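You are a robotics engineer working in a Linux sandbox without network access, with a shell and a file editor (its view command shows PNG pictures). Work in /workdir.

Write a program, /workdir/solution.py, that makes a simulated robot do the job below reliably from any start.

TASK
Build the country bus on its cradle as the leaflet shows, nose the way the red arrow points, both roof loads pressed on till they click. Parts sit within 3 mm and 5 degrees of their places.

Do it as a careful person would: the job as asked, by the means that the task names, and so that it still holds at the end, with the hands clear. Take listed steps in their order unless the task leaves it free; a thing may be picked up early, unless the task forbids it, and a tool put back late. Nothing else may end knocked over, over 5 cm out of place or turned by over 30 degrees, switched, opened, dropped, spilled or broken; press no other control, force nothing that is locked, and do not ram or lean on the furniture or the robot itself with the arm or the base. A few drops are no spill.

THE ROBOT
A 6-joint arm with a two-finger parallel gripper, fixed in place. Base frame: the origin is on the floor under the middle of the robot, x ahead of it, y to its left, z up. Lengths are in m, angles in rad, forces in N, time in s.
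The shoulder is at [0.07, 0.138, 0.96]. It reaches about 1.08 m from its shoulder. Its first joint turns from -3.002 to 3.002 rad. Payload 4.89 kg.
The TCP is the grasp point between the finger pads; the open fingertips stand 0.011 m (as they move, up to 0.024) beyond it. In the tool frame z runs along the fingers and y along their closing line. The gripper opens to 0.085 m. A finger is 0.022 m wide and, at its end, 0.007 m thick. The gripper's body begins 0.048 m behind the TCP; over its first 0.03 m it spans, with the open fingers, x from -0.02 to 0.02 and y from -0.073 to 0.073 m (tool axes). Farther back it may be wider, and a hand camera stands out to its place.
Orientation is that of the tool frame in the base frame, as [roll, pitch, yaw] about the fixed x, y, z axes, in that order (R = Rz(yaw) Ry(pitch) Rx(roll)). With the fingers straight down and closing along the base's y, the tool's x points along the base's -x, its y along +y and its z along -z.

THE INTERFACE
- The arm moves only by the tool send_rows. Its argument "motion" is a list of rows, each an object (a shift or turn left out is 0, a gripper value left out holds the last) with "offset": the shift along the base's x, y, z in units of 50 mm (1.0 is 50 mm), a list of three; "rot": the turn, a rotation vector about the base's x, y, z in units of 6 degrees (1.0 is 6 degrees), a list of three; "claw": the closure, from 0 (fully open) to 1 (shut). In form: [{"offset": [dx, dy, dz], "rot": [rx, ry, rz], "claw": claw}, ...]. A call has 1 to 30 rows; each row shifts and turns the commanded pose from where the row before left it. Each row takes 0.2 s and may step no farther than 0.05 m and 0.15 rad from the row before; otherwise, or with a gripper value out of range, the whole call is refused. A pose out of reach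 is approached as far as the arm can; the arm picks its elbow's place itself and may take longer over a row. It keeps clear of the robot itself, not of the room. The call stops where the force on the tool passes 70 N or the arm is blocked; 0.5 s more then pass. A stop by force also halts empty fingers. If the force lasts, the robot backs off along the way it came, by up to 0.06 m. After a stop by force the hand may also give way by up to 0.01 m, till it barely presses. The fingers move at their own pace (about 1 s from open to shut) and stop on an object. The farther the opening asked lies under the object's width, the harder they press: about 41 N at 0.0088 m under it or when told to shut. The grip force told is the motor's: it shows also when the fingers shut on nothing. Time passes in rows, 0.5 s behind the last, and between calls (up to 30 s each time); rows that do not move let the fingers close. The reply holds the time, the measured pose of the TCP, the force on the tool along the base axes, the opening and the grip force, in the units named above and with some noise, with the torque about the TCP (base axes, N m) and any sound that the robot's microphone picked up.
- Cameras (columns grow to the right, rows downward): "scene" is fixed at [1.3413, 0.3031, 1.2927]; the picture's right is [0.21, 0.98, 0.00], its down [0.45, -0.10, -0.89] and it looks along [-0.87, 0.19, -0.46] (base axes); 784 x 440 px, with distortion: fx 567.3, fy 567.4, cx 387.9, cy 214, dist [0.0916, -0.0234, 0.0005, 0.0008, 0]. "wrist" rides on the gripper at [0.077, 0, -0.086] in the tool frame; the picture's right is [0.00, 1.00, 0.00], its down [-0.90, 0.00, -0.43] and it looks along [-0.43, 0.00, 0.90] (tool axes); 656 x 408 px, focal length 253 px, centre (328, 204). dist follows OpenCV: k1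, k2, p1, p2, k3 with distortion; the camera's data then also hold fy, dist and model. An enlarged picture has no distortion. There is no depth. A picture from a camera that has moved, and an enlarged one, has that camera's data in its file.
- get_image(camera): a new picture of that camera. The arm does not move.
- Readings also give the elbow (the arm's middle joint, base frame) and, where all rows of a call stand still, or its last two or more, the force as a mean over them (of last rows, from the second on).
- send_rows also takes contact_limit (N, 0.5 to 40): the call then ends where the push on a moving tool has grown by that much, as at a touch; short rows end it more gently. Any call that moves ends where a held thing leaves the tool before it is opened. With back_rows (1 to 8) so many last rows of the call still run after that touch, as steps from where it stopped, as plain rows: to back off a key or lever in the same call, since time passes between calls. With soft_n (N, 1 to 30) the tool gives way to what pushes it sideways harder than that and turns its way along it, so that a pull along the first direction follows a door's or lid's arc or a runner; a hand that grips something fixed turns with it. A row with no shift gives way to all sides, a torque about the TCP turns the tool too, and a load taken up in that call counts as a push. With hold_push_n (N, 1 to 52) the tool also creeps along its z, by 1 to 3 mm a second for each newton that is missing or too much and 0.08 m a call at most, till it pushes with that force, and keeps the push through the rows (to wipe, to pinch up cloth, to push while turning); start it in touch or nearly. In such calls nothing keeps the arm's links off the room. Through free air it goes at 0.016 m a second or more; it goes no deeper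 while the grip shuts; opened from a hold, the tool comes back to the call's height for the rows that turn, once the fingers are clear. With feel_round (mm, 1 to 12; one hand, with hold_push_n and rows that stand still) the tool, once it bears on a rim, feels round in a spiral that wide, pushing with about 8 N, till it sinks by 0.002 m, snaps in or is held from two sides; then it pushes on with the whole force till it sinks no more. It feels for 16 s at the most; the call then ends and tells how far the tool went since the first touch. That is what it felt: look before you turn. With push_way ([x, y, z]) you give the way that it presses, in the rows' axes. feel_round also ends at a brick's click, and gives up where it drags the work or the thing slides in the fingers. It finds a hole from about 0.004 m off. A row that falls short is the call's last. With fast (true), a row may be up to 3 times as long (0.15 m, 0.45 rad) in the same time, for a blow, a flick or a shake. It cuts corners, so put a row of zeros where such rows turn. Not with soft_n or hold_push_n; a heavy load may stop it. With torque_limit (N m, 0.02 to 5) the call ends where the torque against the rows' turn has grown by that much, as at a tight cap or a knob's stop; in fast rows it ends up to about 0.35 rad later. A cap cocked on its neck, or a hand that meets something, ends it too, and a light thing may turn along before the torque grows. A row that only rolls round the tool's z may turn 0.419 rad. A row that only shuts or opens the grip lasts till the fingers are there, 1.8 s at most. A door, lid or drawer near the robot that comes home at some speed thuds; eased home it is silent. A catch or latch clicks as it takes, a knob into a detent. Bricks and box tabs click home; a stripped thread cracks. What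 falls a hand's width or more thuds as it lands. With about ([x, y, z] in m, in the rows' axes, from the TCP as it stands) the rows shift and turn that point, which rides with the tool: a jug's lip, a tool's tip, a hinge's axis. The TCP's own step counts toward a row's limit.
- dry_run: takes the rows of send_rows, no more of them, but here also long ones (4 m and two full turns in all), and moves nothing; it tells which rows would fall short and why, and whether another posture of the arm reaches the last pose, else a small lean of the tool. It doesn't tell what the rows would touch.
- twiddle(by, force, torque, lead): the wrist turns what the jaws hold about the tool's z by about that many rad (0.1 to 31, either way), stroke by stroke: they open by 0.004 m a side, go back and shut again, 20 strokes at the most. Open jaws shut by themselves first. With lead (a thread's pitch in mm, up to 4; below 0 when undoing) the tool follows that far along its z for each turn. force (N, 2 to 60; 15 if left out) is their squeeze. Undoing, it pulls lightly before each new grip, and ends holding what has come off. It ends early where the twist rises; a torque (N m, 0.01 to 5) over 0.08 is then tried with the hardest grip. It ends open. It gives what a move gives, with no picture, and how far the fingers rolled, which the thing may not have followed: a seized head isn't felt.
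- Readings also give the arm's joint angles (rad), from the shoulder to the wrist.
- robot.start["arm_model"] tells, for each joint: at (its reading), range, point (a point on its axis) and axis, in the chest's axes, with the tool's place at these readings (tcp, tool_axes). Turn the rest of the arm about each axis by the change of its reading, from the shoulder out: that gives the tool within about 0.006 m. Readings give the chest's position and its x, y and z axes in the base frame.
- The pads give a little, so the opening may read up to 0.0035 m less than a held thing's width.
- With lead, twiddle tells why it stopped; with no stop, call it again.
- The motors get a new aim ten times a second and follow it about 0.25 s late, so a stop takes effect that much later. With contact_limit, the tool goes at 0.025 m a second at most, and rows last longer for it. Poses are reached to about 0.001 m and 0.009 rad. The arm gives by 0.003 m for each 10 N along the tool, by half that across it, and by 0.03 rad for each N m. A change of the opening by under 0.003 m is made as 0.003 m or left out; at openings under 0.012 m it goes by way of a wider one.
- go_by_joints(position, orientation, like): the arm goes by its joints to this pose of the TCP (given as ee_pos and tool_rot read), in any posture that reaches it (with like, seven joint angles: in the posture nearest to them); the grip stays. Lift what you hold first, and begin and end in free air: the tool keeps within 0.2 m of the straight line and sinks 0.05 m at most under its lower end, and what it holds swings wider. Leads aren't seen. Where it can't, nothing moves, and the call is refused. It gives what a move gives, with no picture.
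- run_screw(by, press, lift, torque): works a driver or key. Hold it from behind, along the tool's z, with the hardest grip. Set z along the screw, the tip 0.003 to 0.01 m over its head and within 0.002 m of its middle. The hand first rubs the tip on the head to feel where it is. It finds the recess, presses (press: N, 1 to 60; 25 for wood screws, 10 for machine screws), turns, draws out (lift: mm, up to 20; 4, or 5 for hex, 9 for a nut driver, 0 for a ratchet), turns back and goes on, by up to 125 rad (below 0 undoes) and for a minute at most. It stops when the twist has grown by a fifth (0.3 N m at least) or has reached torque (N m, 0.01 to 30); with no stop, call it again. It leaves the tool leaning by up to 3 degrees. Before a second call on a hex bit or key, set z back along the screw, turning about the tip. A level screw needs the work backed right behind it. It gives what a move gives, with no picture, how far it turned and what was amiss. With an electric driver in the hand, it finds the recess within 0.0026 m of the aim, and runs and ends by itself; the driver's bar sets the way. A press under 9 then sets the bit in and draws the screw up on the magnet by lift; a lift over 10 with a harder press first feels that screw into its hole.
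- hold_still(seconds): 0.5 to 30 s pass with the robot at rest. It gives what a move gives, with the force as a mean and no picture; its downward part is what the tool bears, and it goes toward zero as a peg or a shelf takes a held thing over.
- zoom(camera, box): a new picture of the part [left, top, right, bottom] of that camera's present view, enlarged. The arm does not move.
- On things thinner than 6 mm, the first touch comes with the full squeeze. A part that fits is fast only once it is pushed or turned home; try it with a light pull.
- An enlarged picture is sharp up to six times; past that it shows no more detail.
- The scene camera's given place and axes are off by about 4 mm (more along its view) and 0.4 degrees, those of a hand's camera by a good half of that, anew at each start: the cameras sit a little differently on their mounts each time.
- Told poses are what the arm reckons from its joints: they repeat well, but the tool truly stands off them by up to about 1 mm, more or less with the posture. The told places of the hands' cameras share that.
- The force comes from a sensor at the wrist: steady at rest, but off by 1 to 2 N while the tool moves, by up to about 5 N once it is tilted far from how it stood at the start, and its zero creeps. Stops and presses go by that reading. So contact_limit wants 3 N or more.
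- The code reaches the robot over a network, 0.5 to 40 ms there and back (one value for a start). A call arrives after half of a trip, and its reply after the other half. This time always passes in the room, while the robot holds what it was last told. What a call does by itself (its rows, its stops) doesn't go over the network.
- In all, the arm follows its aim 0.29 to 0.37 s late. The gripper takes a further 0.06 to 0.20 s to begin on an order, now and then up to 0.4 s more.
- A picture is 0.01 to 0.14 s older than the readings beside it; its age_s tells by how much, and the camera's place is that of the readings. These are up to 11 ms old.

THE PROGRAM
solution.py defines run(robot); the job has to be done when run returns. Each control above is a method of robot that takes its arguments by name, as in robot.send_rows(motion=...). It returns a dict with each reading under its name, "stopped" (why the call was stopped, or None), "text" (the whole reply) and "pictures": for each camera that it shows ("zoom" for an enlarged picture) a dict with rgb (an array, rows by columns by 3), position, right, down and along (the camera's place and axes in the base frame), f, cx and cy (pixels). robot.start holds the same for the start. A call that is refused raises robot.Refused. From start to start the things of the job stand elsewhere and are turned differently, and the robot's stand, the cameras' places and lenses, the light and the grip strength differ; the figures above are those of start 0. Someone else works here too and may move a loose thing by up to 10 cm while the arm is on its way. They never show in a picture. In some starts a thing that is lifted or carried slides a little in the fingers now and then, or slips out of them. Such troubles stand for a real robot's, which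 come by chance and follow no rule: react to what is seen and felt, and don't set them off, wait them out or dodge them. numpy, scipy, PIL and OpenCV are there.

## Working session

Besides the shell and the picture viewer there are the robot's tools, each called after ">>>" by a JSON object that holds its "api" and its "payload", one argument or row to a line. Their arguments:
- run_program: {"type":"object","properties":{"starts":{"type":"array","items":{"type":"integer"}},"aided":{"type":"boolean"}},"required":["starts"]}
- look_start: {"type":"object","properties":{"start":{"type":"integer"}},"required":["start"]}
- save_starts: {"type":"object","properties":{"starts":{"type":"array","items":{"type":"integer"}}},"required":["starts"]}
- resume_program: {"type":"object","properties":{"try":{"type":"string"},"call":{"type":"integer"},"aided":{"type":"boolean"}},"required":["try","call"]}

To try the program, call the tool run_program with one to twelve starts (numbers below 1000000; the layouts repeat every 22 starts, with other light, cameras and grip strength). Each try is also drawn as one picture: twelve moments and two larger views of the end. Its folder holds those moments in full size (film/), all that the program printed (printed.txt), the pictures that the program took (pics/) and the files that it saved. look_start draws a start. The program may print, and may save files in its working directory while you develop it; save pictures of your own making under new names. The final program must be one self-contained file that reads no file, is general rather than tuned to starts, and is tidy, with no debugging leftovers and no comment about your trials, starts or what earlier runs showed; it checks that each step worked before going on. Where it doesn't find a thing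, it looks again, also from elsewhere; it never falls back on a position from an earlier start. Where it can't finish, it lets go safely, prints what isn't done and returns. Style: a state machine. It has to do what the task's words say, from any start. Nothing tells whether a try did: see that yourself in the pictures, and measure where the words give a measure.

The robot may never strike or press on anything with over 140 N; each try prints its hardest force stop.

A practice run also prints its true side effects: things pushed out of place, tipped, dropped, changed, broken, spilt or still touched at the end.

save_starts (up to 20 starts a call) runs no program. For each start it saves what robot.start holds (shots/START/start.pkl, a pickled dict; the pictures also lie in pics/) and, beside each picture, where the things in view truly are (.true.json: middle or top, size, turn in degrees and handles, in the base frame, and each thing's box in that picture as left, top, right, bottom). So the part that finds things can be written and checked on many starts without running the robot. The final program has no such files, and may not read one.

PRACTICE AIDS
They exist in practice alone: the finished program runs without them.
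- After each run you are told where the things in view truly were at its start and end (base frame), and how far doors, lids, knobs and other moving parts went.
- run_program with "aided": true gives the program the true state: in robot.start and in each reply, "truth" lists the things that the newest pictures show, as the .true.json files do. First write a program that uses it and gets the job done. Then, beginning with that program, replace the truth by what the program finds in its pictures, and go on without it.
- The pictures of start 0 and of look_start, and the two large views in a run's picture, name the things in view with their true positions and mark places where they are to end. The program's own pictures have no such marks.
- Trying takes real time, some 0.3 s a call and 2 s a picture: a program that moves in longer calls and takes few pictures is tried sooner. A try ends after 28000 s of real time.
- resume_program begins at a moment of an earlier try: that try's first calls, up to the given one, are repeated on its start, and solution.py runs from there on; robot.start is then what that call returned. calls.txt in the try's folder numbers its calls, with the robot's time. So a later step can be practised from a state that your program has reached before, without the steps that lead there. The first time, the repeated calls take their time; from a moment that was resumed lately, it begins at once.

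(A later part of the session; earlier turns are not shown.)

```bash
cd /workdir && cat src/80_job.py
```

```text
# ---------------------------------------------------------------- the leaflet

@dataclass
class Step:
    """A part's seat in its support's frame (mm), and the way out of it to where the part is free (mm).

    A part that clicks is pressed on at once; one that creeps out of its seat is pushed home last of all.
    """
    kind: Kind
    support: Kind
    at: tuple
    standoff: np.ndarray
    clicks: bool = False
    creeps: bool = False
    clicked: bool = False
    body: Body = None
    tries: int = 0


def leaflet():
    return [Step(CHASSIS, CRADLE, (0, 0, 26), 9 * Z),
            Step(WHEEL_SET, CHASSIS, (-68, 0, 10), 44 * Z),
            Step(WHEEL_SET, CHASSIS, (85, 0, 10), 44 * Z),
            Step(BUMPER, CHASSIS, (115, 0, 11.2), 21 * X, creeps=True),
            Step(BONNET, CHASSIS, (87.4, 0, 30.8), 10 * Z),
            Step(BODY, CHASSIS, (-31, 0, 30.8), 10 * Z),
            Step(BENCH, BODY, (-42, 0, 9.4), 24 * Z),
            Step(BENCH, BODY, (0, 0, 9.4), 24 * Z),
            Step(BENCH, BODY, (42, 0, 9.4), 24 * Z),
            Step(TAIL_BOARD, BODY, (-79, 0, 9.4), 24 * Z),
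            Step(WINDSCREEN, BODY, (79, 0, 9.4), 24 * Z),
            Step(SPARE_WHEEL, TAIL_BOARD, (-12, 0, 28.1), -21 * X),
            Step(ROOF, BODY, (0, 0, 72), 9 * Z),
            Step(SACK, ROOF, (-40, 0, 11.5), 13 * Z, clicks=True),
            Step(CHURN, ROOF, (30, 0, 11.5), 13 * Z, clicks=True)]


# ---------------------------------------------------------------- the job

MOST_TRIES, MOST_TROUBLES = 20, 80
SQUEEZE, PLAY, TOUCH = 10 * MM, 0.5 * MM, 5.0


@dataclass
class Hold:
    """What is in the fingers and where it is to go. The pose and the way down at the grip are in the tool frame."""
    gripped: np.ndarray
    down: np.ndarray
    width: float
    goal: Stance
    target: np.ndarray
    to_seat: bool
    fumbles: int = 0

    def __post_init__(self):
        self.in_hand = self.gripped

    def slides(self, tool):
        """The ways in which the part may have slid: down as it was picked up, and down as it is held now."""
        first, last = tool[:3, :3] @ self.down, -way_out(tool)
        return [unit(first + last)] if first @ last > np.cos(12 * DEG) else [first, unit(first + last), last]

    def tool(self, shift=np.zeros(3)):
        """The tool's pose that has the part at its target, or that far off it."""
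        return shifted(self.target, shift) @ inverse(self.in_hand)


class Job:
    """The state machine. Each state is a method that does one thing, checks it and returns the next state.

        locate > survey > find > plan > pick > carry > align > insert > release > (press) > verify > find ...
        ... find > snug > review > finish

    A part that can't go to its seat in one grip is carried to the table, and find takes it up again.
    One that can't be gripped where it lies is freed by make_room or drag. Any trouble leads to recover.
    """

    def __init__(self, robot):
        self.robot, self.arm, self.steps = robot, Arm(robot), leaflet()
        self.world = self.eyes = self.step = self.body = self.leg = self.hold = None
        self.troubles, self.failures, self.shaken = [], [], False

    def run(self):
        state = self.locate
        while state:
            try:
                state = state()
            except (Trouble, self.robot.Refused) as trouble:
                print(f"{state.__name__}: {trouble}")
                self.troubles.append(state)
                state = self.recover if len(self.troubles) < MOST_TROUBLES else self.finish

    # -------- what the states share

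    def undone(self):
        return [step for step in self.steps if step.body is None or step.body not in self.world.built]

    def support(self, step):
        return next(body for body in self.world.bodies if body.kind is step.support)

    def seat(self, step):
        """The pose in which the leaflet has the step's part."""
        below = next((other for other in self.steps if other.kind is step.support), None)
        return (self.seat(below) if below else self.world.cradle.T) @ pose(np.array(step.at) * MM)

    def standoff(self, step):
        return self.world.cradle.T[:3, :3] @ step.standoff * MM

    def seated(self, step, T):
        distance, angle = apart(step.kind, T, self.seat(step))
        return distance < 5 * MM and angle < 12 * DEG if step.creeps else distance < 2.4 * MM and angle < 4 * DEG

    def holds(self):
        return self.hold is not None and self.arm.opening > max(self.hold.width - 0.7 * SQUEEZE, 1.5 * MM)

    def check_hold(self):
        if not self.holds():
            raise Trouble(f"the {self.body.kind.name} has left the fingers")

    def poise_fingertips(self, way):
        """Brings the closed fingertips before the body, to push it that way; returns the tool's pose at the touch."""
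        arm, cloud = self.arm, self.body.cloud()
        front = cloud[cloud @ way < (cloud @ way).min() + 0.5 * MM]
        tool = fingertips_on(self.world.obstacles(self.body), arm.T, front.mean(0), way)
        ready = shifted(tool, -15 * MM * way)
        over = hover(self.world.obstacles(), ready, Z, 0.0)
        arm.go(transit(self.world.obstacles(), arm.T, over, arm.opening), opening=0.0)
        arm.set_opening(0.0)
        if not arm.feel(ready, TOUCH):
            raise Trouble(f"the fingertips met something on their way to the {self.body.kind.name}")
        return tool

    def stops(self, grips, on_edge=False):
        """Stances on free parts of the table, where the body can be left and taken anew."""
        kind, world, stops = self.body.kind, self.world, []
        for rank, spot in enumerate(world.free_spots(self.body, 2 if on_edge else 3)):
            obstacles = world.obstacles(self.body).near(np.r_[spot, 0])
            plan_view = cKDTree(obstacles.points[:, :2])
            for T in resting_poses(kind, spot, world.table, 30 * DEG):
                footprint = apply(T, kind.model.cloud[::5])[:, :2]
                if plan_view.query(footprint)[0].min() < 6 * MM or world.within_table(footprint).min() < -40 * MM:
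                    continue
                rest = Stance(grips, T, obstacles, 5 * MM * Z, 0.2 * rank + kind.wobble(T))
                stops.append(rest)
                for brink, fall in brinks(kind, T) if on_edge else ():
                    cost = rest.cost + kind.wobble(T) + 1.5 + fall / (15 * MM)
                    stops.append(Stance(grips, brink, obstacles, 5 * MM * Z, cost, rest))
        return [stop for stop in stops if np.isfinite(stop.best.min())]

    # -------- getting to know the table

    def locate(self):
        """Finds the cradle, which gives the table's height and the middle of the work."""
        self.world = World(self.arm.chain)
        self.eyes = Eyes(self.arm, self.world)
        self.world.cradle = self.eyes.locate_cradle()
        if self.world.cradle is None:
            print("The cradle is nowhere to be seen.")
            return self.finish
        self.world.add(self.world.cradle)
        self.eyes.calibrate(0.46)
        return self.survey

    def survey(self):
        """Maps the table from high up; after that the arm may come down among the things."""
        self.eyes.survey()
        self.world.headroom = 0.0
        for kind in [RACK] + KIT:
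            self.eyes.follow_hunches(kind)
        self.eyes.calibrate(0.24)
        self.world.built.append(self.world.cradle)
        self.world.seats = [Body(step.kind, self.seat(step)) for step in self.steps]
        return self.find

    # -------- one part

    def find(self):
        """Picks the leaflet's next step and takes a close look at a part for it."""
        world = self.world
        for kind in list(world.lost):
            self.eyes.track_down(kind, everywhere=self.shaken)
        if self.shaken:
            return self.review
        if not self.undone():
            return self.snug
        self.step = step = self.undone()[0]
        step.tries += 1
        if step.tries > MOST_TRIES:
            return self.finish
        if world.lacks(step.kind):
            self.eyes.track_down(step.kind, everywhere=True)
        loose = [body for body in world.loose() if body.kind is step.kind]
        if not loose:
            print(f"The {step.kind.name} is nowhere to be seen.")
            return self.finish
        self.body = min(loose, key=lambda body: norm(body.middle() - self.seat(step)[:3, 3]))
        if not self.eyes.confirm(self.body):
            return self.find
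        for body in self.eyes.missed():
            if body is not self.body:
                self.eyes.confirm(body)
        if self.seated(step, self.body.T):
            return self.press if step.clicks and not step.clicked else self.accept
        return self.plan

    def plan(self):
        """Chooses a grip that serves all the way to the seat, or else the first leg of a way by the table."""
        body, seat, standoff = self.body, self.seat(self.step), self.standoff(self.step)
        grips, obstacles = Grips.of(body.kind), self.world.obstacles(body)
        off = body.middle() - apply(seat, body.model.centre)
        half_in = norm(np.cross(off, unit(standoff))) < 4 * MM and norm(off) < norm(standoff)
        lift = standoff - off if half_in else np.zeros(3)
        start = Stance(grips, body.T, obstacles.near(body.middle()), lift).shun(self.failures)
        goal = Stance(grips, seat, obstacles.near(seat[:3, 3]), standoff).shun(self.failures)
        cost, self.leg = best_route(grips, start, [], goal)
        for on_edge, bearable in ((False, REGRASP_COST + 2), (True, 3 * REGRASP_COST + 2)):
            if cost > bearable:
                cost, self.leg = best_route(grips, start, self.stops(grips, on_edge), goal)
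        return self.pick if self.leg else self.make_room

    def make_room(self):
        """Plans to move a loose part that hems in the wanted one to a free spot."""
        wanted, tree = self.body, cKDTree(self.body.cloud())
        gaps = {body: tree.query(body.cloud())[0].min() for body in self.world.loose() if body is not wanted}
        for self.body in sorted(gaps, key=gaps.get):
            if gaps[self.body] < 40 * MM and self.eyes.inspect(self.body):
                grips = Grips.of(self.body.kind)
                start = Stance(grips, self.body.T, self.world.obstacles(self.body).near(self.body.middle()))
                for stop in sorted(self.stops(grips), key=lambda s: s.cost + (s.best + start.best + grips.costs).min())[:8]:
                    self.leg = best_route(grips, start, [], stop)[1]
                    if self.leg:
                        return self.pick
        self.body = wanted
        return self.drag

    def drag(self):
        """Draws the part a little way into the open, with the closed fingertips on its top."""
        arm, body, obstacles = self.arm, self.body, self.world.obstacles(self.body)
        tool = self.poise_fingertips(-Z)
        shift = way_into_the_open(obstacles, tool, body.cloud(), 40 * MM)
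        if arm.feel(shifted(tool, -25 * MM * Z), TOUCH, 2.5 * MM):
            raise Trouble(f"the fingertips did not meet the {body.kind.name}")
        start = arm.T
        arm.follow([shifted(start, -1.5 * MM * Z), shifted(start, shift - 1.5 * MM * Z)], 5 * MM, contact_limit=4 * TOUCH)
        body.T = shifted(body.T, (arm.T - start)[:3, 3] * [1, 1, 0])
        arm.go([shifted(arm.T, 30 * MM * Z)], pace=0.012)
        return self.find

    def pick(self):
        """Goes over the part, makes sure that it still lies there, and grips it."""
        arm, world, body = self.arm, self.world, self.body
        start, grip, goal = self.leg
        (tool, opening), width, planned = start.tool(grip), start.grips.widths[grip], body.T
        over = hover(world.obstacles(), tool, way_out(tool), opening)
        arm.go(transit(world.obstacles(), arm.T, over, max(opening, arm.opening)), opening=opening)
        picture = arm.enlarge(arm.picture(), body.cloud(), 12 * MM)
        now = Body(body.kind, planned)
        fit([picture], {now: ON_LEVEL}, others=world.others(body), reach=2 * MM)
        distance, angle = apart(body.kind, now.T, planned)
        if distance > 3 * MM or angle > 5 * DEG or quality([picture], now, world.others(body), True) < 0.5 * body.quality:
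            raise Trouble(f"the {body.kind.name} is not where it was")
        body.T, tool = now.T, now.T @ inverse(planned) @ tool
        if not arm.feel(tool, TOUCH) and norm(arm.T[:3, 3] - tool[:3, 3]) > 2 * MM:
            raise Trouble(f"the fingers met something on their way to the {body.kind.name}")
        arm.set_opening(width - SQUEEZE)
        if not max(width - 4 * MM, 2 * MM) < arm.opening < width + 2.5 * MM:
            arm.set_opening(opening)
            raise Trouble(f"the fingers did not close on the {body.kind.name}")
        gripped, down = inverse(arm.T) @ body.T, -way_out(arm.T) @ arm.T[:3, :3]
        to_seat = body.kind is self.step.kind and self.seated(self.step, goal.T)
        self.hold = Hold(gripped, down, width, goal, goal.tool(grip)[0] @ gripped, to_seat)
        self.step.clicked = False
        arm.go([shifted(arm.T, start.standoff if start.standoff.any() else 12 * MM * Z)], pace=5 * MM)
        return self.carry

    def carry(self):
        """Takes the part to a pose just clear of its goal."""
        arm, hold, obstacles = self.arm, self.hold, self.world.obstacles(self.body)
        self.check_hold()
        load, standoff = Solid(apply(hold.in_hand, self.body.model.corners), ""), hold.goal.standoff
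        over = hover(obstacles, hold.tool(standoff + 6 * MM * unit(standoff)), Z, hold.width, load)
        arm.go(transit(obstacles, arm.T, over, hold.width, load), pace=0.03)
        return self.align

    def align(self):
        """Measures the part in the hand against its goal, and lines it up at the standoff."""
        arm, body, hold = self.arm, self.body, self.hold
        for attempt in range(6):
            self.check_hold()
            body.T = arm.T @ hold.in_hand
            built = self.eyes.measure_held(body, arm.T @ hold.gripped, hold.slides(arm.T))
            if body.quality < DOUBTFUL:
                raise Trouble(f"the {body.kind.name} does not show in the fingers")
            hold.in_hand, hold.target = inverse(arm.T) @ body.T, body.kind.twin_near(hold.goal.T, body.T)
            support = self.support(self.step)
            if hold.to_seat and support in built:
                drift = (apply(built[support] @ inverse(support.T), hold.target[:3, 3]) - hold.target[:3, 3]) * [1, 1, 0]
                hold.target = shifted(hold.target, unit(drift) * max(0.0, norm(drift) - PLAY))
            if not arm.chain.reaches(hold.tool()) or hold.goal.obstacles.gap(hold.tool(), hold.width) < -MM:
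                return self.divert
            ready = hold.tool(hold.goal.standoff)
            distance, angle = apart(body.kind, shifted(hold.target, hold.goal.standoff), body.T)
            along = (ready - arm.T)[:3, 3] @ unit(hold.goal.standoff)
            slack = max(1.0, attempt / 2)
            if abs(along) < 3 * MM and distance < np.hypot(slack * MM, along) and angle < slack * 1.2 * DEG:
                return self.insert
            above = shifted(ready, Z * max(0.0, arm.T[2, 3] - ready[2, 3]))
            aside = angle > 5 * DEG or norm((ready - arm.T)[:2, 3]) > 8 * MM
            if not arm.feel(above if aside else ready, TOUCH):
                if self.holds() and not (hold.to_seat or aside):
                    return self.release
                raise Trouble(f"the {body.kind.name} was held up on its way down")
        raise Trouble(f"the {body.kind.name} can't be lined up")

    def insert(self):
        """Moves the part home by feel, and lets go only where it has come to its depth."""
        arm, body, hold = self.arm, self.body, self.hold
        out = unit(hold.goal.standoff)
        arm.clicked()
        for limit, enough in ((TOUCH, 2 * MM if self.step.clicks else 1.2 * MM), (2 * TOUCH, 4 * MM)):
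            arm.feel(hold.tool(-out * (2 * MM if out[2] > 0.5 else 0.8 * MM)), limit, 2.5 * MM)
            body.T = arm.T @ hold.in_hand
            if not (self.holds() and hold.to_seat) or (body.T - hold.target)[:3, 3] @ out < enough:
                return self.release
        self.shaken = True
        arm.follow([hold.tool(hold.goal.standoff)], 5 * MM)
        raise Trouble(f"the {body.kind.name} does not go in")

    def release(self):
        """Opens the fingers as far as there is room and takes the hand clear."""
        arm, hold, obstacles = self.arm, self.hold, self.world.obstacles(self.body)
        openings = openings_for(hold.width)
        opening = next((o for o in openings if obstacles.gap(arm.T, o) > 0.5 * MM), openings[-1])
        self.hold, way = None, way_out(arm.T)
        arm.set_opening(opening)
        arm.go([hover(self.world.obstacles(), shifted(arm.T, 30 * MM * way), way, opening)], pace=0.012)
        if hold.goal.sequel is not hold.goal:
            self.body.T = hold.goal.sequel.T
        self.step.clicked = hold.to_seat and arm.clicked()
        return self.verify if hold.to_seat else self.find

    def verify(self):
        """Looks whether the part sits in its seat. If not, it is taken as loose again and the bus is looked over."""
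        self.eyes.measure(self.body)
        if self.body.quality < DOUBTFUL or not self.seated(self.step, self.body.T):
            self.shaken = True
            return self.find
        return self.press if self.step.clicks and not self.step.clicked else self.accept

    def press(self):
        """Pushes a roof load down with the closed fingertips, harder each time, till it clicks."""
        arm, step, tool = self.arm, self.step, self.poise_fingertips(-Z)
        arm.clicked()
        for limit in (15, 28, 40):
            arm.feel(shifted(tool, -25 * MM * Z), limit, 2.5 * MM)
            step.clicked = arm.clicked()
            if step.clicked:
                break
        else:
            arm.send([{}] * 15, hold_push_n=52)
            step.clicked = arm.clicked()
        arm.go([shifted(tool, 30 * MM * Z)], pace=0.012)
        if not step.clicked:
            raise Trouble(f"the {self.body.kind.name} has not clicked")
        return self.verify

    def accept(self):
        """Counts the part as built."""
        self.step.body, self.body.T = self.body, self.seat(self.step)
        self.world.built.append(self.body)
        self.failures.clear()
        print(f"The {self.body.kind.name} is in place.")
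        return self.find

    # -------- trouble, and the end

    def recover(self):
        """Gets the hand clear and goes on from what it holds."""
        arm, hold = self.arm, self.hold
        if not self.world.built:
            return self.locate
        if self.holds():
            hold.fumbles += 1
            arm.follow([shifted(arm.T, 15 * MM * Z)], 5 * MM)
            return self.carry if hold.fumbles < 3 else self.divert if hold.fumbles < 6 else self.lower
        self.hold = None
        if hold is not None:
            self.body.T = arm.T @ hold.in_hand
            self.world.forget(self.body)
            self.shaken |= cKDTree(self.world.cradle.cloud()[:, :2]).query(self.body.middle()[:2])[0] < self.body.model.radius
        elif self.troubles[-1] == self.pick:
            start, grip, _ = self.leg
            self.failures.append(start.tool(grip)[0])
        arm.follow([shifted(arm.T, 40 * MM * way_out(arm.T))], 0.01)
        return self.find

    def divert(self):
        """Chooses a place on the table for a part that can't go to its goal as it is held."""
        hold = self.hold
        self.failures.append(hold.tool())
        stops = self.stops(Grips.as_held(self.body.kind, hold.in_hand, hold.width))
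        stop = min(stops, key=lambda stop: stop.settle(0) + stop.cost, default=None)
        if stop is None or np.isinf(stop.best[0]):
            return self.lower
        hold.goal, hold.target, hold.to_seat = stop, stop.tool(0)[0] @ hold.in_hand, False
        hold.fumbles += 1
        return self.carry if hold.fumbles < 8 else self.lower

    def lower(self):
        """As a last resort, lets the part down as it is held, over a free spot, till it touches."""
        arm, hold, world = self.arm, self.hold, self.world
        load = Solid(apply(hold.in_hand, self.body.model.corners), "")
        for spot in world.free_spots(self.body, 3):
            with contextlib.suppress(NoWay):
                low = pose(np.r_[spot, world.table], arm.T[:3, :3])
                over = hover(world.obstacles(self.body), low, Z, hold.width, load)
                arm.follow(transit(world.obstacles(self.body), arm.T, over, hold.width, load), 0.03)
                break
        arm.feel(shifted(arm.T, Z * (world.table - arm.T[2, 3])), TOUCH)
        self.body.T, hold.to_seat = arm.T @ hold.in_hand, False
        hold.goal = hold.goal.sequel
        return self.release

    def snug(self):
        """Pushes what may have crept out of its seat home again, lightly, with the closed fingertips."""
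        arm = self.arm
        for step in self.steps:
            if step.creeps and self.troubles.count(self.snug) < 3:
                self.body, way = step.body, -unit(self.standoff(step))
                tool = self.poise_fingertips(way)
                touched = not arm.feel(shifted(tool, 7 * MM * way), 4.0 + 3 * self.troubles.count(self.snug), 1.5 * MM)
                proud, back = (tool - arm.T)[:3, 3] @ way, shifted(tool, -15 * MM * way)
                arm.go([back, hover(self.world.obstacles(), back, Z, 0.0)], pace=0.012)
                if not touched or proud > 2.5 * MM:
                    raise Trouble(f"the {step.kind.name} does not feel home")
        return self.review

    def review(self):
        """Looks the bus over. A part that looks amiss is taken as loose again if a close look agrees."""
        world, steps, self.shaken = self.world, {step.body: step for step in self.steps}, False
        for body, sight in self.eyes.look_over_bus():
            step = steps[body]
            if sight.quality > DOUBTFUL + 0.05 and self.seated(step, sight.T):
                continue
            found = self.eyes.inspect(body)
            if found and not self.seated(step, body.T) and body.quality > min(SURE, sight.quality + 0.15):
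                world.built.remove(body)
            elif not found and sight.quality < DOUBTFUL - 0.05:
                world.forget(body)
            else:
                body.T = self.seat(step)
        return self.find if self.undone() else self.finish

    def finish(self):
        """Lets go of anything that is still held, takes the hand clear and tells how the job stands."""
        with contextlib.suppress(Trouble, self.robot.Refused):
            if self.holds():
                self.lower()()
            self.arm.follow([shifted(self.arm.T, 60 * MM * Z)])
        undone = [step.kind.name for step in self.undone()]
        print("Not done: " + ", ".join(undone) if undone else "The bus is built.")


def run(robot):
    Job(robot).run()
```

```bash
cd /workdir && cat src/10_geometry.py src/20_models.py src/25_hand.py
```

```text
"""Builds the toy country bus on its cradle.

Every part has a small solid model. The wrist camera finds the parts by matching these models
to its pictures, a planner picks grips that are clear and in reach at both ends of the carry,
and each part is measured in the hand against its seat before it is pushed home by feel.
The job itself is the state machine in class Job at the end of the file.

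Lengths are in m and poses are 4 x 4 matrices; only the models are written in mm.
"""
import contextlib
import copy
import itertools
from dataclasses import dataclass

import cv2
import numpy as np
from scipy import ndimage
from scipy.spatial import ConvexHull, cKDTree
from scipy.spatial.transform import Rotation

MM = 0.001
DEG = np.pi / 180
X, Y, Z = np.eye(3)


# ---------------------------------------------------------------- poses

def unit(v):
    return v / np.maximum(np.linalg.norm(v, axis=-1, keepdims=True), 1e-12)


def turn(rotvec):
    return cv2.Rodrigues(np.asarray(rotvec, float))[0]


def rotvec(R):
    return Rotation.from_matrix(R[:3, :3]).as_rotvec()


def pose(p=(0, 0, 0), R=None):
    T = np.eye(4)
    T[:3, 3] = p
    if R is not None:
        T[:3, :3] = R
    return T


def inverse(T):
    return pose(-T[:3, :3].T @ T[:3, 3], T[:3, :3].T)


def apply(T, points):
    return points @ T[:3, :3].T + T[:3, 3]


def shifted(T, shift):
    return pose(T[:3, 3] + shift, T[:3, :3])


def nudged(T, delta):
    """T moved by delta: a shift and a turn about its own origin, both in base axes."""
    return pose(T[:3, 3] + delta[:3], turn(delta[3:]) @ T[:3, :3])


def difference(A, B):
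    """The delta that takes pose B to pose A."""
    return np.r_[A[:3, 3] - B[:3, 3], rotvec(A[:3, :3] @ B[:3, :3].T)]


def align(a, b):
    """The smallest rotation that takes direction a to direction b."""
    axis = np.cross(a, b)
    if np.linalg.norm(axis) < 1e-9:
        axis = np.cross(a, X if abs(a[0]) < 0.9 else Y)
    return turn(unit(axis) * np.arccos(np.clip(np.dot(a, b), -1, 1)))


def norm(v):
    return float(np.linalg.norm(v))


# ---------------------------------------------------------------- solid models

class Solid:
    """A convex piece of a model, given by its corners (m)."""

    def __init__(self, corners, colour):
        self.corners, self.colour = np.asarray(corners, float), colour
        hull = ConvexHull(self.corners)
        _, first, face = np.unique(np.round(hull.equations, 6) + 0.0, axis=0,
                                   return_index=True, return_inverse=True)
        self.hull, self.face, self.planes = hull, face.ravel(), hull.equations[first]
        self.low, self.high = self.corners.min(0), self.corners.max(0)
        self.centre = (self.low + self.high) / 2
        self.radius = np.linalg.norm(self.corners - self.centre, axis=1).max()

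    def depth(self, points):
        """How far the points lie outside (negative: inside)."""
        return (points @ self.planes[:, :3].T + self.planes[:, 3]).max(1)

    def hides(self, eye, points):
        """Which of the points this piece hides from the eye."""
        start = self.planes[:, :3] @ eye + self.planes[:, 3] + 0.12 * MM
        rate = (points - eye) @ self.planes[:, :3].T
        rate[np.abs(rate) < 1e-12] = 1e-12
        t = -start / rate
        enter = np.where(rate < 0, t, 0).max(1)
        leave = np.where(rate > 0, t, 1).min(1)
        return enter < leave

    def edges(self):
        """Each edge as its two ends and the normals of the two faces that meet in it."""
        for i, neighbours in enumerate(self.hull.neighbors):
            for k, j in enumerate(neighbours):
                if i < j and self.face[i] != self.face[j]:
                    a, b = self.corners[np.delete(self.hull.simplices[i], k)]
                    yield a, b, self.planes[self.face[i], :3], self.planes[self.face[j], :3]

    def skin(self, step):
        """Points spread over the faces, with their normals."""
        for plane in self.planes:
            normal = plane[:3]
            u = unit(np.cross(normal, X if abs(normal[0]) < 0.7 else Y))
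            axes = np.array([u, np.cross(normal, u)])
            flat = self.corners[np.abs(self.corners @ normal + plane[3]) < 1e-6] @ axes.T
            if np.ptp(flat, axis=0).prod() < step * step / 2:
                continue
            grid = np.array(list(itertools.product(*map(spread, flat.min(0), flat.max(0), [step] * 2))))
            points = grid @ axes - plane[3] * normal
            points = points[self.depth(points) < 1e-6]
            yield points, np.tile(normal, (len(points), 1))


def spread(low, high, step):
    """The middles of equal cells of about that step between low and high."""
    n = max(1, int(round((high - low) / step)))
    return low + (np.arange(n) + 0.5) * (high - low) / n


def spans(*sizes):
    """Each size as (low, high); a single number stands for a span that is centred on zero."""
    return [(-s / 2, s / 2) if np.isscalar(s) else tuple(sorted(s)) for s in sizes]


def box(x, y, z, colour, top=0.0, foot=0.0, bevel=0.0):
    """A block in mm, chamfered round its top or foot, or with all its edges bevelled."""
    bounds, corners = np.array(spans(x, y, z), float), []
    for corner in itertools.product(*bounds):
        inward = np.sign(bounds.mean(1) - corner)
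        if bevel:
            corners += [corner + inward * bevel * (1 - axis) for axis in (X, Y, Z)]
        else:
            corners += [corner + inward * (foot if inward[2] > 0 else top) * axes for axes in (X + Y, Z)]
    return [Solid(np.unique(corners, axis=0) * MM, colour)]


def pocketed(x, y, z, colour, pockets):
    """A block with square pockets (each three spans) cut from it, as a list of plain blocks."""
    blocks = [spans(x, y, z)]
    for pocket in pockets:
        pocket, rest = spans(*pocket), []
        for block in blocks:
            if any(b[1] <= p[0] or b[0] >= p[1] for b, p in zip(block, pocket)):
                rest.append(block)
                continue
            for k in (2, 1, 0):
                (low, high), (start, end) = block[k], pocket[k]
                for span in ((low, start), (end, high)):
                    if span[1] > span[0]:
                        rest.append(block[:k] + [span] + block[k + 1:])
                block = block[:k] + [(max(low, start), min(high, end))] + block[k + 1:]
        blocks = rest
    return [solid for block in blocks for solid in box(*block, colour)]


class Lathe:
    """A turned piece: its outline is a list of (height, radius) in mm along the axis.

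    The bends in a rounded piece's outline do not show as edges.
    """

    def __init__(self, outline, colour, axis=Z, at=(0, 0, 0), rounded=False):
        self.outline, self.colour, self.rounded = np.array(outline, float) * MM, colour, rounded
        self.frame = pose(np.array(at, float) * MM, align(Z, axis))
        self.bands = [(a, b) for a, b in zip(self.outline, self.outline[1:]) if b[0] > a[0]]

    def ring(self, height, radius, count):
        angles = (np.arange(count) + 0.5) * 2 * np.pi / count
        out = np.c_[np.cos(angles), np.sin(angles), np.zeros(count)]
        return apply(self.frame, out * radius + Z * height), out @ self.frame[:3, :3].T

    def solids(self):
        return [Solid(np.vstack([self.ring(*a, 16)[0], self.ring(*b, 16)[0]]), self.colour)
                for a, b in self.bands]

    def rims(self, step):
        """Samples of the circular edges: points, tangents and the two faces' normals."""
        axis = self.frame[:3, 2]
        closed = np.vstack([[self.outline[0, 0], 0], self.outline, [self.outline[-1, 0], 0]])
        slopes = unit(np.diff(closed, axis=0))
        for (height, radius), before, after in zip(self.outline, slopes, slopes[1:]):
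            points, out = self.ring(height, radius, max(10, int(2 * np.pi * radius / step)))
            yield (points, np.cross(axis, out),
                   out * before[0] - axis * before[1], out * after[0] - axis * after[1])

    def limbs(self, eye, step):
        """Samples of the outline that the eye sees along the sides: points and tangents."""
        eye = apply(inverse(self.frame), eye)
        away, bearing = np.hypot(eye[0], eye[1]), np.arctan2(eye[1], eye[0])
        for (h0, r0), (h1, r1) in self.bands:
            slope = (r1 - r0) / (h1 - h0)
            cosine = (r0 + slope * (eye[2] - h0)) / max(away, 1e-9)
            if abs(cosine) >= 1:
                continue
            h = spread(h0, h1, step / np.hypot(1, slope))[:, None]
            for angle in bearing + np.arccos(cosine) * np.array([-1, 1]):
                out = np.array([np.cos(angle), np.sin(angle), 0])
                points = apply(self.frame, out * (r0 + slope * (h - h0)) + Z * h)
                yield points, np.tile(self.frame[:3, :3] @ unit(Z + slope * out), (len(h), 1))


@dataclass
class Print:
    """A flat convex mark on a face: its corners in mm, the face's normal and its colour."""
    corners: list
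    normal: np.ndarray
    colour: str

    def slab(self):
        corners = np.array(self.corners, float)
        return Solid(np.vstack([corners - self.normal, corners + self.normal]) * MM, self.colour)


class Model:
    """A rigid shape with samples of its edges and of its surface."""

    def __init__(self, pieces, step=2.0):
        self.step = step * MM
        self.lathes = [p for p in pieces if isinstance(p, Lathe)]
        blocks = [p for p in pieces if isinstance(p, Solid)]
        prints = [p for p in pieces if isinstance(p, Print)]
        self.solids = blocks + [s for lathe in self.lathes for s in lathe.solids()]
        corners = np.vstack([s.corners for s in self.solids])
        self.corners = corners[ConvexHull(corners).vertices]
        self.centre = (corners.min(0) + corners.max(0)) / 2
        self.radius = np.linalg.norm(corners - self.centre, axis=1).max()
        self.marks = [mark.slab() for mark in prints]
        self._sample_edges(blocks, prints)
        self._sample_skin()

    def colour_at(self, points):
        colours = np.full(len(points), "", "U8")
        for solid in self.solids:
            colours[solid.depth(points) < 0] = solid.colour
        return colours

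    def _line(self, a, b, *normals):
        points = a + spread(0, 1, self.step / norm(b - a))[:, None] * (b - a)
        return [points] + [np.tile(v, (len(points), 1)) for v in (unit(b - a), *normals)]

    def _sample_edges(self, blocks, prints):
        rows, probe = [], 0.25 * MM
        for piece in blocks + self.lathes:
            if isinstance(piece, Lathe):
                lines = list(piece.rims(self.step))
            else:
                lines = [self._line(*e) for e in piece.edges() if norm(e[0] - e[1]) > self.step]
            p, tangent, a, b = (np.vstack(column) for column in zip(*lines))
            cosine = (a * b).sum(1, keepdims=True)
            over_a = self.colour_at(p + probe * (a - unit(b - a * cosine)))
            over_b = self.colour_at(p + probe * (b - unit(a - b * cosine)))
            open_corner = self.colour_at(p + probe * (a + b)) == ""
            flush = open_corner & ((over_a == piece.colour) | (over_b == piece.colour))
            keep = ((over_a == "") | (over_b == "")) & ~flush
            rows.append(np.c_[p, tangent, a, b, np.full(len(p), isinstance(piece, Lathe) and piece.rounded)][keep])
        for mark in prints:
            corners = np.array(mark.corners, float) * MM
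            for a, b in zip(corners, np.roll(corners, 1, 0)):
                line = self._line(a, b, mark.normal, mark.normal)
                rows.append(np.c_[np.hstack(line), np.zeros(len(line[0]))])
        self.edge_rows = np.vstack(rows)

    def _sample_skin(self):
        rows = [(p, n, np.full(len(p), s.colour, "U8")) for s in self.solids for p, n in s.skin(1.5 * self.step)]
        points, normals, colours = (np.concatenate(column) for column in zip(*rows))
        for mark in self.marks:
            colours[mark.depth(points) < 0] = mark.colour
        bare = self.colour_at(points + normals * 0.2 * MM) == ""
        self.skin, self.skin_normals, self.skin_colours = points[bare], normals[bare], colours[bare]
        self.cloud = np.vstack([self.skin, self.edge_rows[::2, :3]])
        self.colours = sorted(set(self.skin_colours))
        self.area = len(self.skin) * (1.5 * self.step) ** 2

    def outline(self, eye):
        """The edge samples that face the eye: points, tangents and whether they are on the rim."""
        rows = self.edge_rows
        view = unit(eye - rows[:, :3])
        a, b = (view * rows[:, 6:9]).sum(1), (view * rows[:, 9:12]).sum(1)
        rim = np.minimum(a, b) < 0.05
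        keep = (np.maximum(a, b) > 0.05) & (rim | (rows[:, 12] == 0))
        points, tangents, rims = [rows[keep, :3]], [rows[keep, 3:6]], [rim[keep]]
        for lathe in self.lathes:
            for p, tangent in lathe.limbs(eye, self.step):
                points.append(p)
                tangents.append(tangent)
                rims.append(np.ones(len(p), bool))
        return np.vstack(points), np.vstack(tangents), np.concatenate(rims)


def hidden_by(solids, T, eye, points):
    """Which of the points the solids, standing at pose T, hide from the eye."""
    back = inverse(T)
    eye, points = apply(back, eye), apply(back, points)
    rays = unit(points - eye)
    hidden = np.zeros(len(points), bool)
    for solid in solids:
        to = solid.centre - eye
        near = np.flatnonzero((to @ to - (rays @ to) ** 2 < solid.radius ** 2) & ~hidden)
        if len(near):
            hidden[near] = solid.hides(eye, points[near])
    return hidden


# ---------------------------------------------------------------- the kit

def pair(make):
    """The pieces that make(side) gives for both sides."""
    return [piece for side in (-1, 1) for piece in make(side)]


def patch(x, y, z, normal, colour):
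    """A rectangular print; its span along the normal is a single place."""
    corners = [[x, b, c] for b, c in ((y[0], z[0]), (y[1], z[0]), (y[1], z[1]), (y[0], z[1]))] if normal[0] else \
              [[a, y, c] for a, c in ((x[0], z[0]), (x[1], z[0]), (x[1], z[1]), (x[0], z[1]))]
    return [Print(corners, normal, colour)]


def turns(axis, count, about=(0, 0, 0)):
    """The poses that split a full turn about the axis into equal steps."""
    about = np.array(about, float) * MM
    return [pose(about - R @ about, R) for R in (turn(axis * 2 * np.pi * k / count) for k in range(count))]


@dataclass
class Site:
    """Two faces that the fingers can take: their middle (mm), normal, distance (mm) and a cost."""
    at: tuple
    axis: np.ndarray
    width: float
    cost: float = 0.0
    curved: bool = False


class Kind:
    """A sort of thing: its shape, the colours that give it away, its symmetries and its grip sites.

    Where it looks much the same both ways round, telling gives the lines of sight that settle it.
    """

    def __init__(self, name, pieces, keys, twins=(np.eye(4),), sites=(), step=2.0, count=1, telling=()):
        self.name, self.keys, self.sites, self.count, self.telling = name, keys.split(), sites, count, telling
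        self.model, self.twins = Model(pieces, step), np.array(twins)
        self.rests = self._rests() if sites else [np.eye(4)]

    def _rests(self):
        """The poses in which it can lie on a table at height zero."""
        hull, weight = Solid(self.model.corners, ""), self.model.skin.mean(0)
        rests = []
        for plane in sorted(hull.planes, key=lambda plane: -np.abs(plane[:3]).max()):
            down = plane[:3]
            foot = weight - (weight @ down + plane[3]) * down
            around = foot + 1.5 * MM * np.array([T[:3, :2] @ [1, 0] for T in turns(Z, 8)]) @ align(Z, down).T
            known = any((self.twins[:, :3, :3] @ down @ -rest[2, :3]).max() > np.cos(14 * DEG) for rest in rests)
            if hull.depth(around).max() < 0.01 * MM and not known and norm(foot - weight) < 45 * MM:
                rests.append(pose(-Z * plane[3], align(down, -Z)))
        return rests

    def wobble(self, T):
        """A cost for leaving the thing at this pose on a table: high if it rolls or tips easily."""
        corners, weight = apply(T, self.model.corners), apply(T, self.model.skin.mean(0))
        foot = corners[corners[:, 2] < corners[:, 2].min() + 0.3 * MM]
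        sides = ConvexHull(foot[:, :2], qhull_options="QJ").equations
        tipping = -(sides[:, :2] @ weight[:2] + sides[:, 2]).max() / (weight[2] - foot[0, 2])
        return 4 * max(0.0, 1 - tipping / 0.3)

    def twin_near(self, T, other):
        """Of the poses that look the same as T, the one that is turned least from the other."""
        twins = T @ self.twins
        best = twins[np.argmax((twins[:, :3, :3] * other[:3, :3]).sum((1, 2)))]
        if len(twins) < ROUND:
            return best
        axis = best[:3, :3] @ unit(rotvec(self.twins[1]))
        return pose(best[:3, 3], turn(axis * (difference(other, best)[3:] @ axis)) @ best[:3, :3])


def round_twins(axis, flip=None):
    flips = [np.eye(4)] if flip is None else turns(flip, 2)
    return [F @ T for F in flips for T in turns(axis, ROUND)]


ROUND = 24

CRADLE = Kind(
    "cradle",
    box(270, 110, (0, 10), "wood", bevel=0.8) + box(210, 28, (9, 26), "wood", bevel=0.6)
    + box(60, 14, (24, 32), "wood", top=1.3)
    + [Print([(35, -46.2, 10), (80.6, -46.2, 10), (80.6, -39.8, 10), (35, -39.8, 10)], Z, "red"),
       Print([(80.6, -52, 10), (105.1, -43, 10), (80.6, -34, 10)], Z, "red")]
    + [Lathe([(9, 3.2), (10.5, 3.2)], "silver", at=(x, y, 0)) for x in (-126, 126) for y in (-46, 46)],
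    "wood", step=4)

RACK = Kind(
    "rack",
    pocketed((-17, 142.6), 64, (0, 15.6), "wood",
             [((x - 7.1, x + 7.1), width, (6, 40)) for x, width in ((0, 50), (70.2, 50), (124, 36))]),
    "wood", step=4)

CHASSIS = Kind(
    "chassis",
    box(230, 35, (0, 6.8), "black") + box((-115, -71.7), 35, (6.8, 30.8), "black", top=1.3)
    + box((-64.4, 81.5), 35, (6.8, 30.8), "black", top=1.3)
    + pocketed((88.9, 115), 35, (6.8, 30.8), "black", [((97, 120), 17.5, (11.5, 21))])
    + box((-56, -6), 16, (28, 36), "wood", top=1.3) + box((64.5, 79.5), 23, (28, 36), "wood", top=1.3),
    "black", step=3,
    sites=[Site((x, 0, 21), Y, 35, abs(x) / 40) for x in (-40, -20, 0, 20, 40)]
    + [Site((0, 0, 7), Y, 35, 1.5)] + [Site((x, y, 15.4), Z, 30.8, x / 40) for x in (10, 40) for y in (-9, 9)])

WHEEL_SET = Kind(
    "wheel set",
    [Lathe([(-19, 3), (19, 3)], "silver", Y)]
    + pair(lambda s: [Lathe([(19, 17.9), (21, 19.9), (27, 19.9), (29, 17.9)], "black", s * Y),
                      Lathe([(18.85, 10.1), (29.15, 10.1)], "yellow", s * Y)]),
    "black", round_twins(Y, X), count=2,
    sites=[Site((0, 0, 0), Y, 58), Site((0, 24, 0), X, 39.8, 1.5, True)])

BUMPER = Kind(
    "bumper",
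    box((0, 8.2), 56, (0, 14), "silver", bevel=1.0) + box((-17, 2), 14.2, (0, 7.8), "wood", bevel=0.6),
    "wood silver", step=1.5,
    sites=[Site((4.1, 0, 7), Y, 56), Site((4.1, 0, 7), Z, 14, 0.5), Site((4.1, 19.5, 7), X, 8.2, 1.0),
           Site((4.1, -19.5, 7), X, 8.2, 1.0), Site((-10, 0, 3.9), Y, 14.2, 1.0), Site((-10, 0, 3.9), Z, 7.8, 1.0)])

BONNET = Kind(
    "bonnet",
    box(54, 40, (0, 27.8), "red") + pair(lambda s: box((-24, 22), (20.5 * s, 29 * s), (0, 7.4), "yellow", bevel=1.9))
    + patch(27, (-9.4, 9.4), (2.2, 23), X, "black"),
    "red", telling=(X, -X),
    sites=[Site((0, 0, 19), Y, 40), Site((0, 0, 16), X, 54, 0.3), Site((0, 0, 14), Z, 27.8, 0.5)])

BODY = Kind(
    "body",
    box(178, 58, (0, 9.4), "blue")
    + pair(lambda s: [piece for a, b in ((11.5, 30.5), (53.5, 72.6), (85.4, 89))
                      for piece in box((a * s, b * s), 52, (9.4, 19.2), "blue", top=1.3)])
    + pair(lambda s: box(175, (23.6 * s, 27 * s), (9.4, 19.2), "blue", top=1.3)
           + box(178, (25.1 * s, 29 * s), (9.4, 30), "blue", bevel=0.5)
           + [mark for z in (2, 25.2) for mark in patch((-86, 86), 29 * s, (z, z + 2), s * Y, "any")]
           + [Print([(34.4 * k + x, 29 * s, 14.5 + z) for x, z in ((-17, 0), (0, -8.9), (17, 0), (0, 8.9))], s * Y, "any")
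              for k in range(-2, 3)]),
    "blue", turns(Z, 2), step=3,
    sites=[Site((x, 0, 19), Y, 58, x / 30) for x in (0, 15, 30, 45, 75)] + [Site((x, 0, 8), Y, 58, 1.5 + x / 30) for x in (0, 75)]
    + [Site((x, y, 17), X, width, cost) for x, width, cost in ((0, 61, 1.2), (71.25, 35.5, 2.0)) for y in (-5, 5)]
    + [Site((0, 27, 15), Z, 30, 2.0)])

BENCH = Kind(
    "bench",
    box(22, 46, (0, 18.4), "orange", bevel=0.6) + box((-11, -5.4), 46, (17, 42), "orange", bevel=0.6),
    "orange", count=3,
    sites=[Site((-8.2, 0, 31), X, 5.6, 0.2), Site((-8.2, 0, 32), Y, 46), Site((-2, 0, 12), Y, 46),
           Site((0, 0, 10), X, 22, 0.3), Site((-8.2, 0, 21), Z, 42, 1.0)])

PANEL_SITES = [Site((0, 0, 54), Y, 46), Site((0, 0, 56), X, 12, 0.1), Site((0, 0, 42), Y, 46, 0.3),
               Site((0, 0, 30), Y, 46, 0.6), Site((0, 0, 34), Z, 68, 1.0)]

WINDSCREEN = Kind(
    "windscreen",
    box(12, 46, (0, 68), "yellow", top=1.3, foot=0.8)
    + pair(lambda s: pair(lambda t: patch(6 * s, (1.3 * t, 19.4 * t), (34.2, 57.2), s * X, "any"))),
    "yellow", turns(Z, 2), sites=PANEL_SITES)

TAIL_BOARD = Kind(
    "tail board",
    box(12, 46, (0, 68), "green", top=1.3, foot=0.8) + patch(-6, (-21, 21), (48.3, 60.3), -X, "any")
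    + [Lathe([(5, 3.5), (22, 3.5), (23, 2.5)], "wood", -X, (0, 0, 28.1))],
    "green", sites=PANEL_SITES)

SPARE_WHEEL = Kind(
    "spare wheel",
    [Lathe([(-6, 15.9), (6, 15.9)], "black", X), Lathe([(-6.2, 9.1), (6.2, 9.1)], "yellow", X),
     Lathe([(-6.3, 4.1), (6.3, 4.1)], "any", X)],
    "black", round_twins(X, Z), step=1.5,
    sites=[Site((0, 0, 0), Y, 31.8, 0, True), Site((0, 0, 0), X, 12.4, 0.5)])

ROOF = Kind(
    "roof",
    box(188, 58, (0, 11.5), "cream") + box((82.3, 88), 47, (10.5, 25.5), "red", bevel=0.8)
    + pair(lambda s: box((-90, 70), (24 * s, 28 * s), (10.5, 17.4), "red", bevel=0.6))
    + [Lathe([(10.5, r), (20.4, r), (21.4, r - 0.9)], "wood", at=(x, 0, 0)) for x, r in ((-40, 4.9), (30, 2.9))],
    "cream", step=3,
    sites=[Site((x, 0, 7), Y, 58, abs(x) / 30) for x in (-75, -45, -30, -15, 0, 15, 30, 45, 75)]
    + [Site((0, y, 8.7), Z, 17.4, 2.0) for y in (-26, 26)])

SACK = Kind(
    "sack",
    [Lathe([(0, 15.7), (3, 17.9), (10, 18.3), (18, 18), (24, 14.1), (27.5, 11.2), (29, 6.3), (33.5, 9)], "tan", rounded=True),
     Lathe([(8.5, 18.35), (12.5, 18.35)], "any")],
    "tan", round_twins(Z), step=1.5, sites=[Site((0, 0, 12), Y, 36, 0, True), Site((0, 0, 16.8), Z, 33.5, 1.0)])

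CHURN = Kind(
    "churn",
    [Lathe([(0, 13), (20, 13), (28.6, 6.9), (32, 6.9)], "silver", rounded=True), Lathe([(32, 10), (35, 10)], "silver")],
    "silver", round_twins(Z), step=1.5, sites=[Site((0, 0, 12), Y, 26, 0, True), Site((0, 0, 17.5), Z, 35, 1.0)])

KIT = [CHASSIS, BODY, ROOF, BENCH, BONNET, WINDSCREEN, TAIL_BOARD, WHEEL_SET, SPARE_WHEEL, SACK, BUMPER, CHURN]


# ---------------------------------------------------------------- the hand's shape

FULL_OPENING = 85 * MM
LENS = pose((0.077, 0, -0.086), np.array([Y, unit(np.array([-0.903, 0, -0.43])), unit(np.array([-0.43, 0, 0.903]))]).T)


def tip_reach(opening):
    """How far the fingertips stand beyond the TCP; they swing on 57 mm links."""
    return 24.2 * MM - 57 * MM + np.sqrt((57 * MM) ** 2 - (opening / 2 - 6 * MM) ** 2)


class HandShape:
    """The gripper's convex pieces in the tool frame at one opening."""
    known = {}

    def __init__(self, opening):
        w, e = opening / 2 / MM, tip_reach(opening) / MM
        sections = [(11, [(w, e), (w + 7, e), (w + 7, e - 38), (w, e - 38)]),
                    (8, [(w + 7, e - 5), (w + 13, e - 6), (w + 15, e - 38), (w + 7, e - 38)]),
                    (14, [(w + 1, e - 38), (w + 16, e - 33), (w + 36, e - 43), (w + 39, e - 60), (w + 1, e - 60)]),
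                    (20, [(w + 1, e - 40), (w + 20, e - 40), (w + 39, e - 56), (75, -75), (75, -105), (6, -105), (6, -80)])]
        sides = [[Solid(np.array([(x, side * y, z) for x in (-half, half) for y, z in section]) * MM, "black")
                  for side in (-1, 1)] for half, section in sections]
        self.solids = [s for pair in sides for s in pair] + box(40, 50, (-105, -48), "black")
        housing = (Lathe([(-185, 41), (-78, 41)], "black").solids()
                   + box((-54, -25), 40, (-135, -72), "black")
                   + box((25, 112), 42, (-130, -72), "black"))
        self.half = [s for s in self.solids + housing if s.high[1] > 0]
        self.corners = np.vstack([s.corners for s in self.solids + housing])
        self.centre, self.radius = np.array([0, 0, -0.05]), 0.11

    @classmethod
    def at(cls, opening):
        key = int(round(np.clip(opening, 0, FULL_OPENING) / MM))
        if key not in cls.known:
            cls.known[key] = cls(key * MM)
        return cls.known[key]
```

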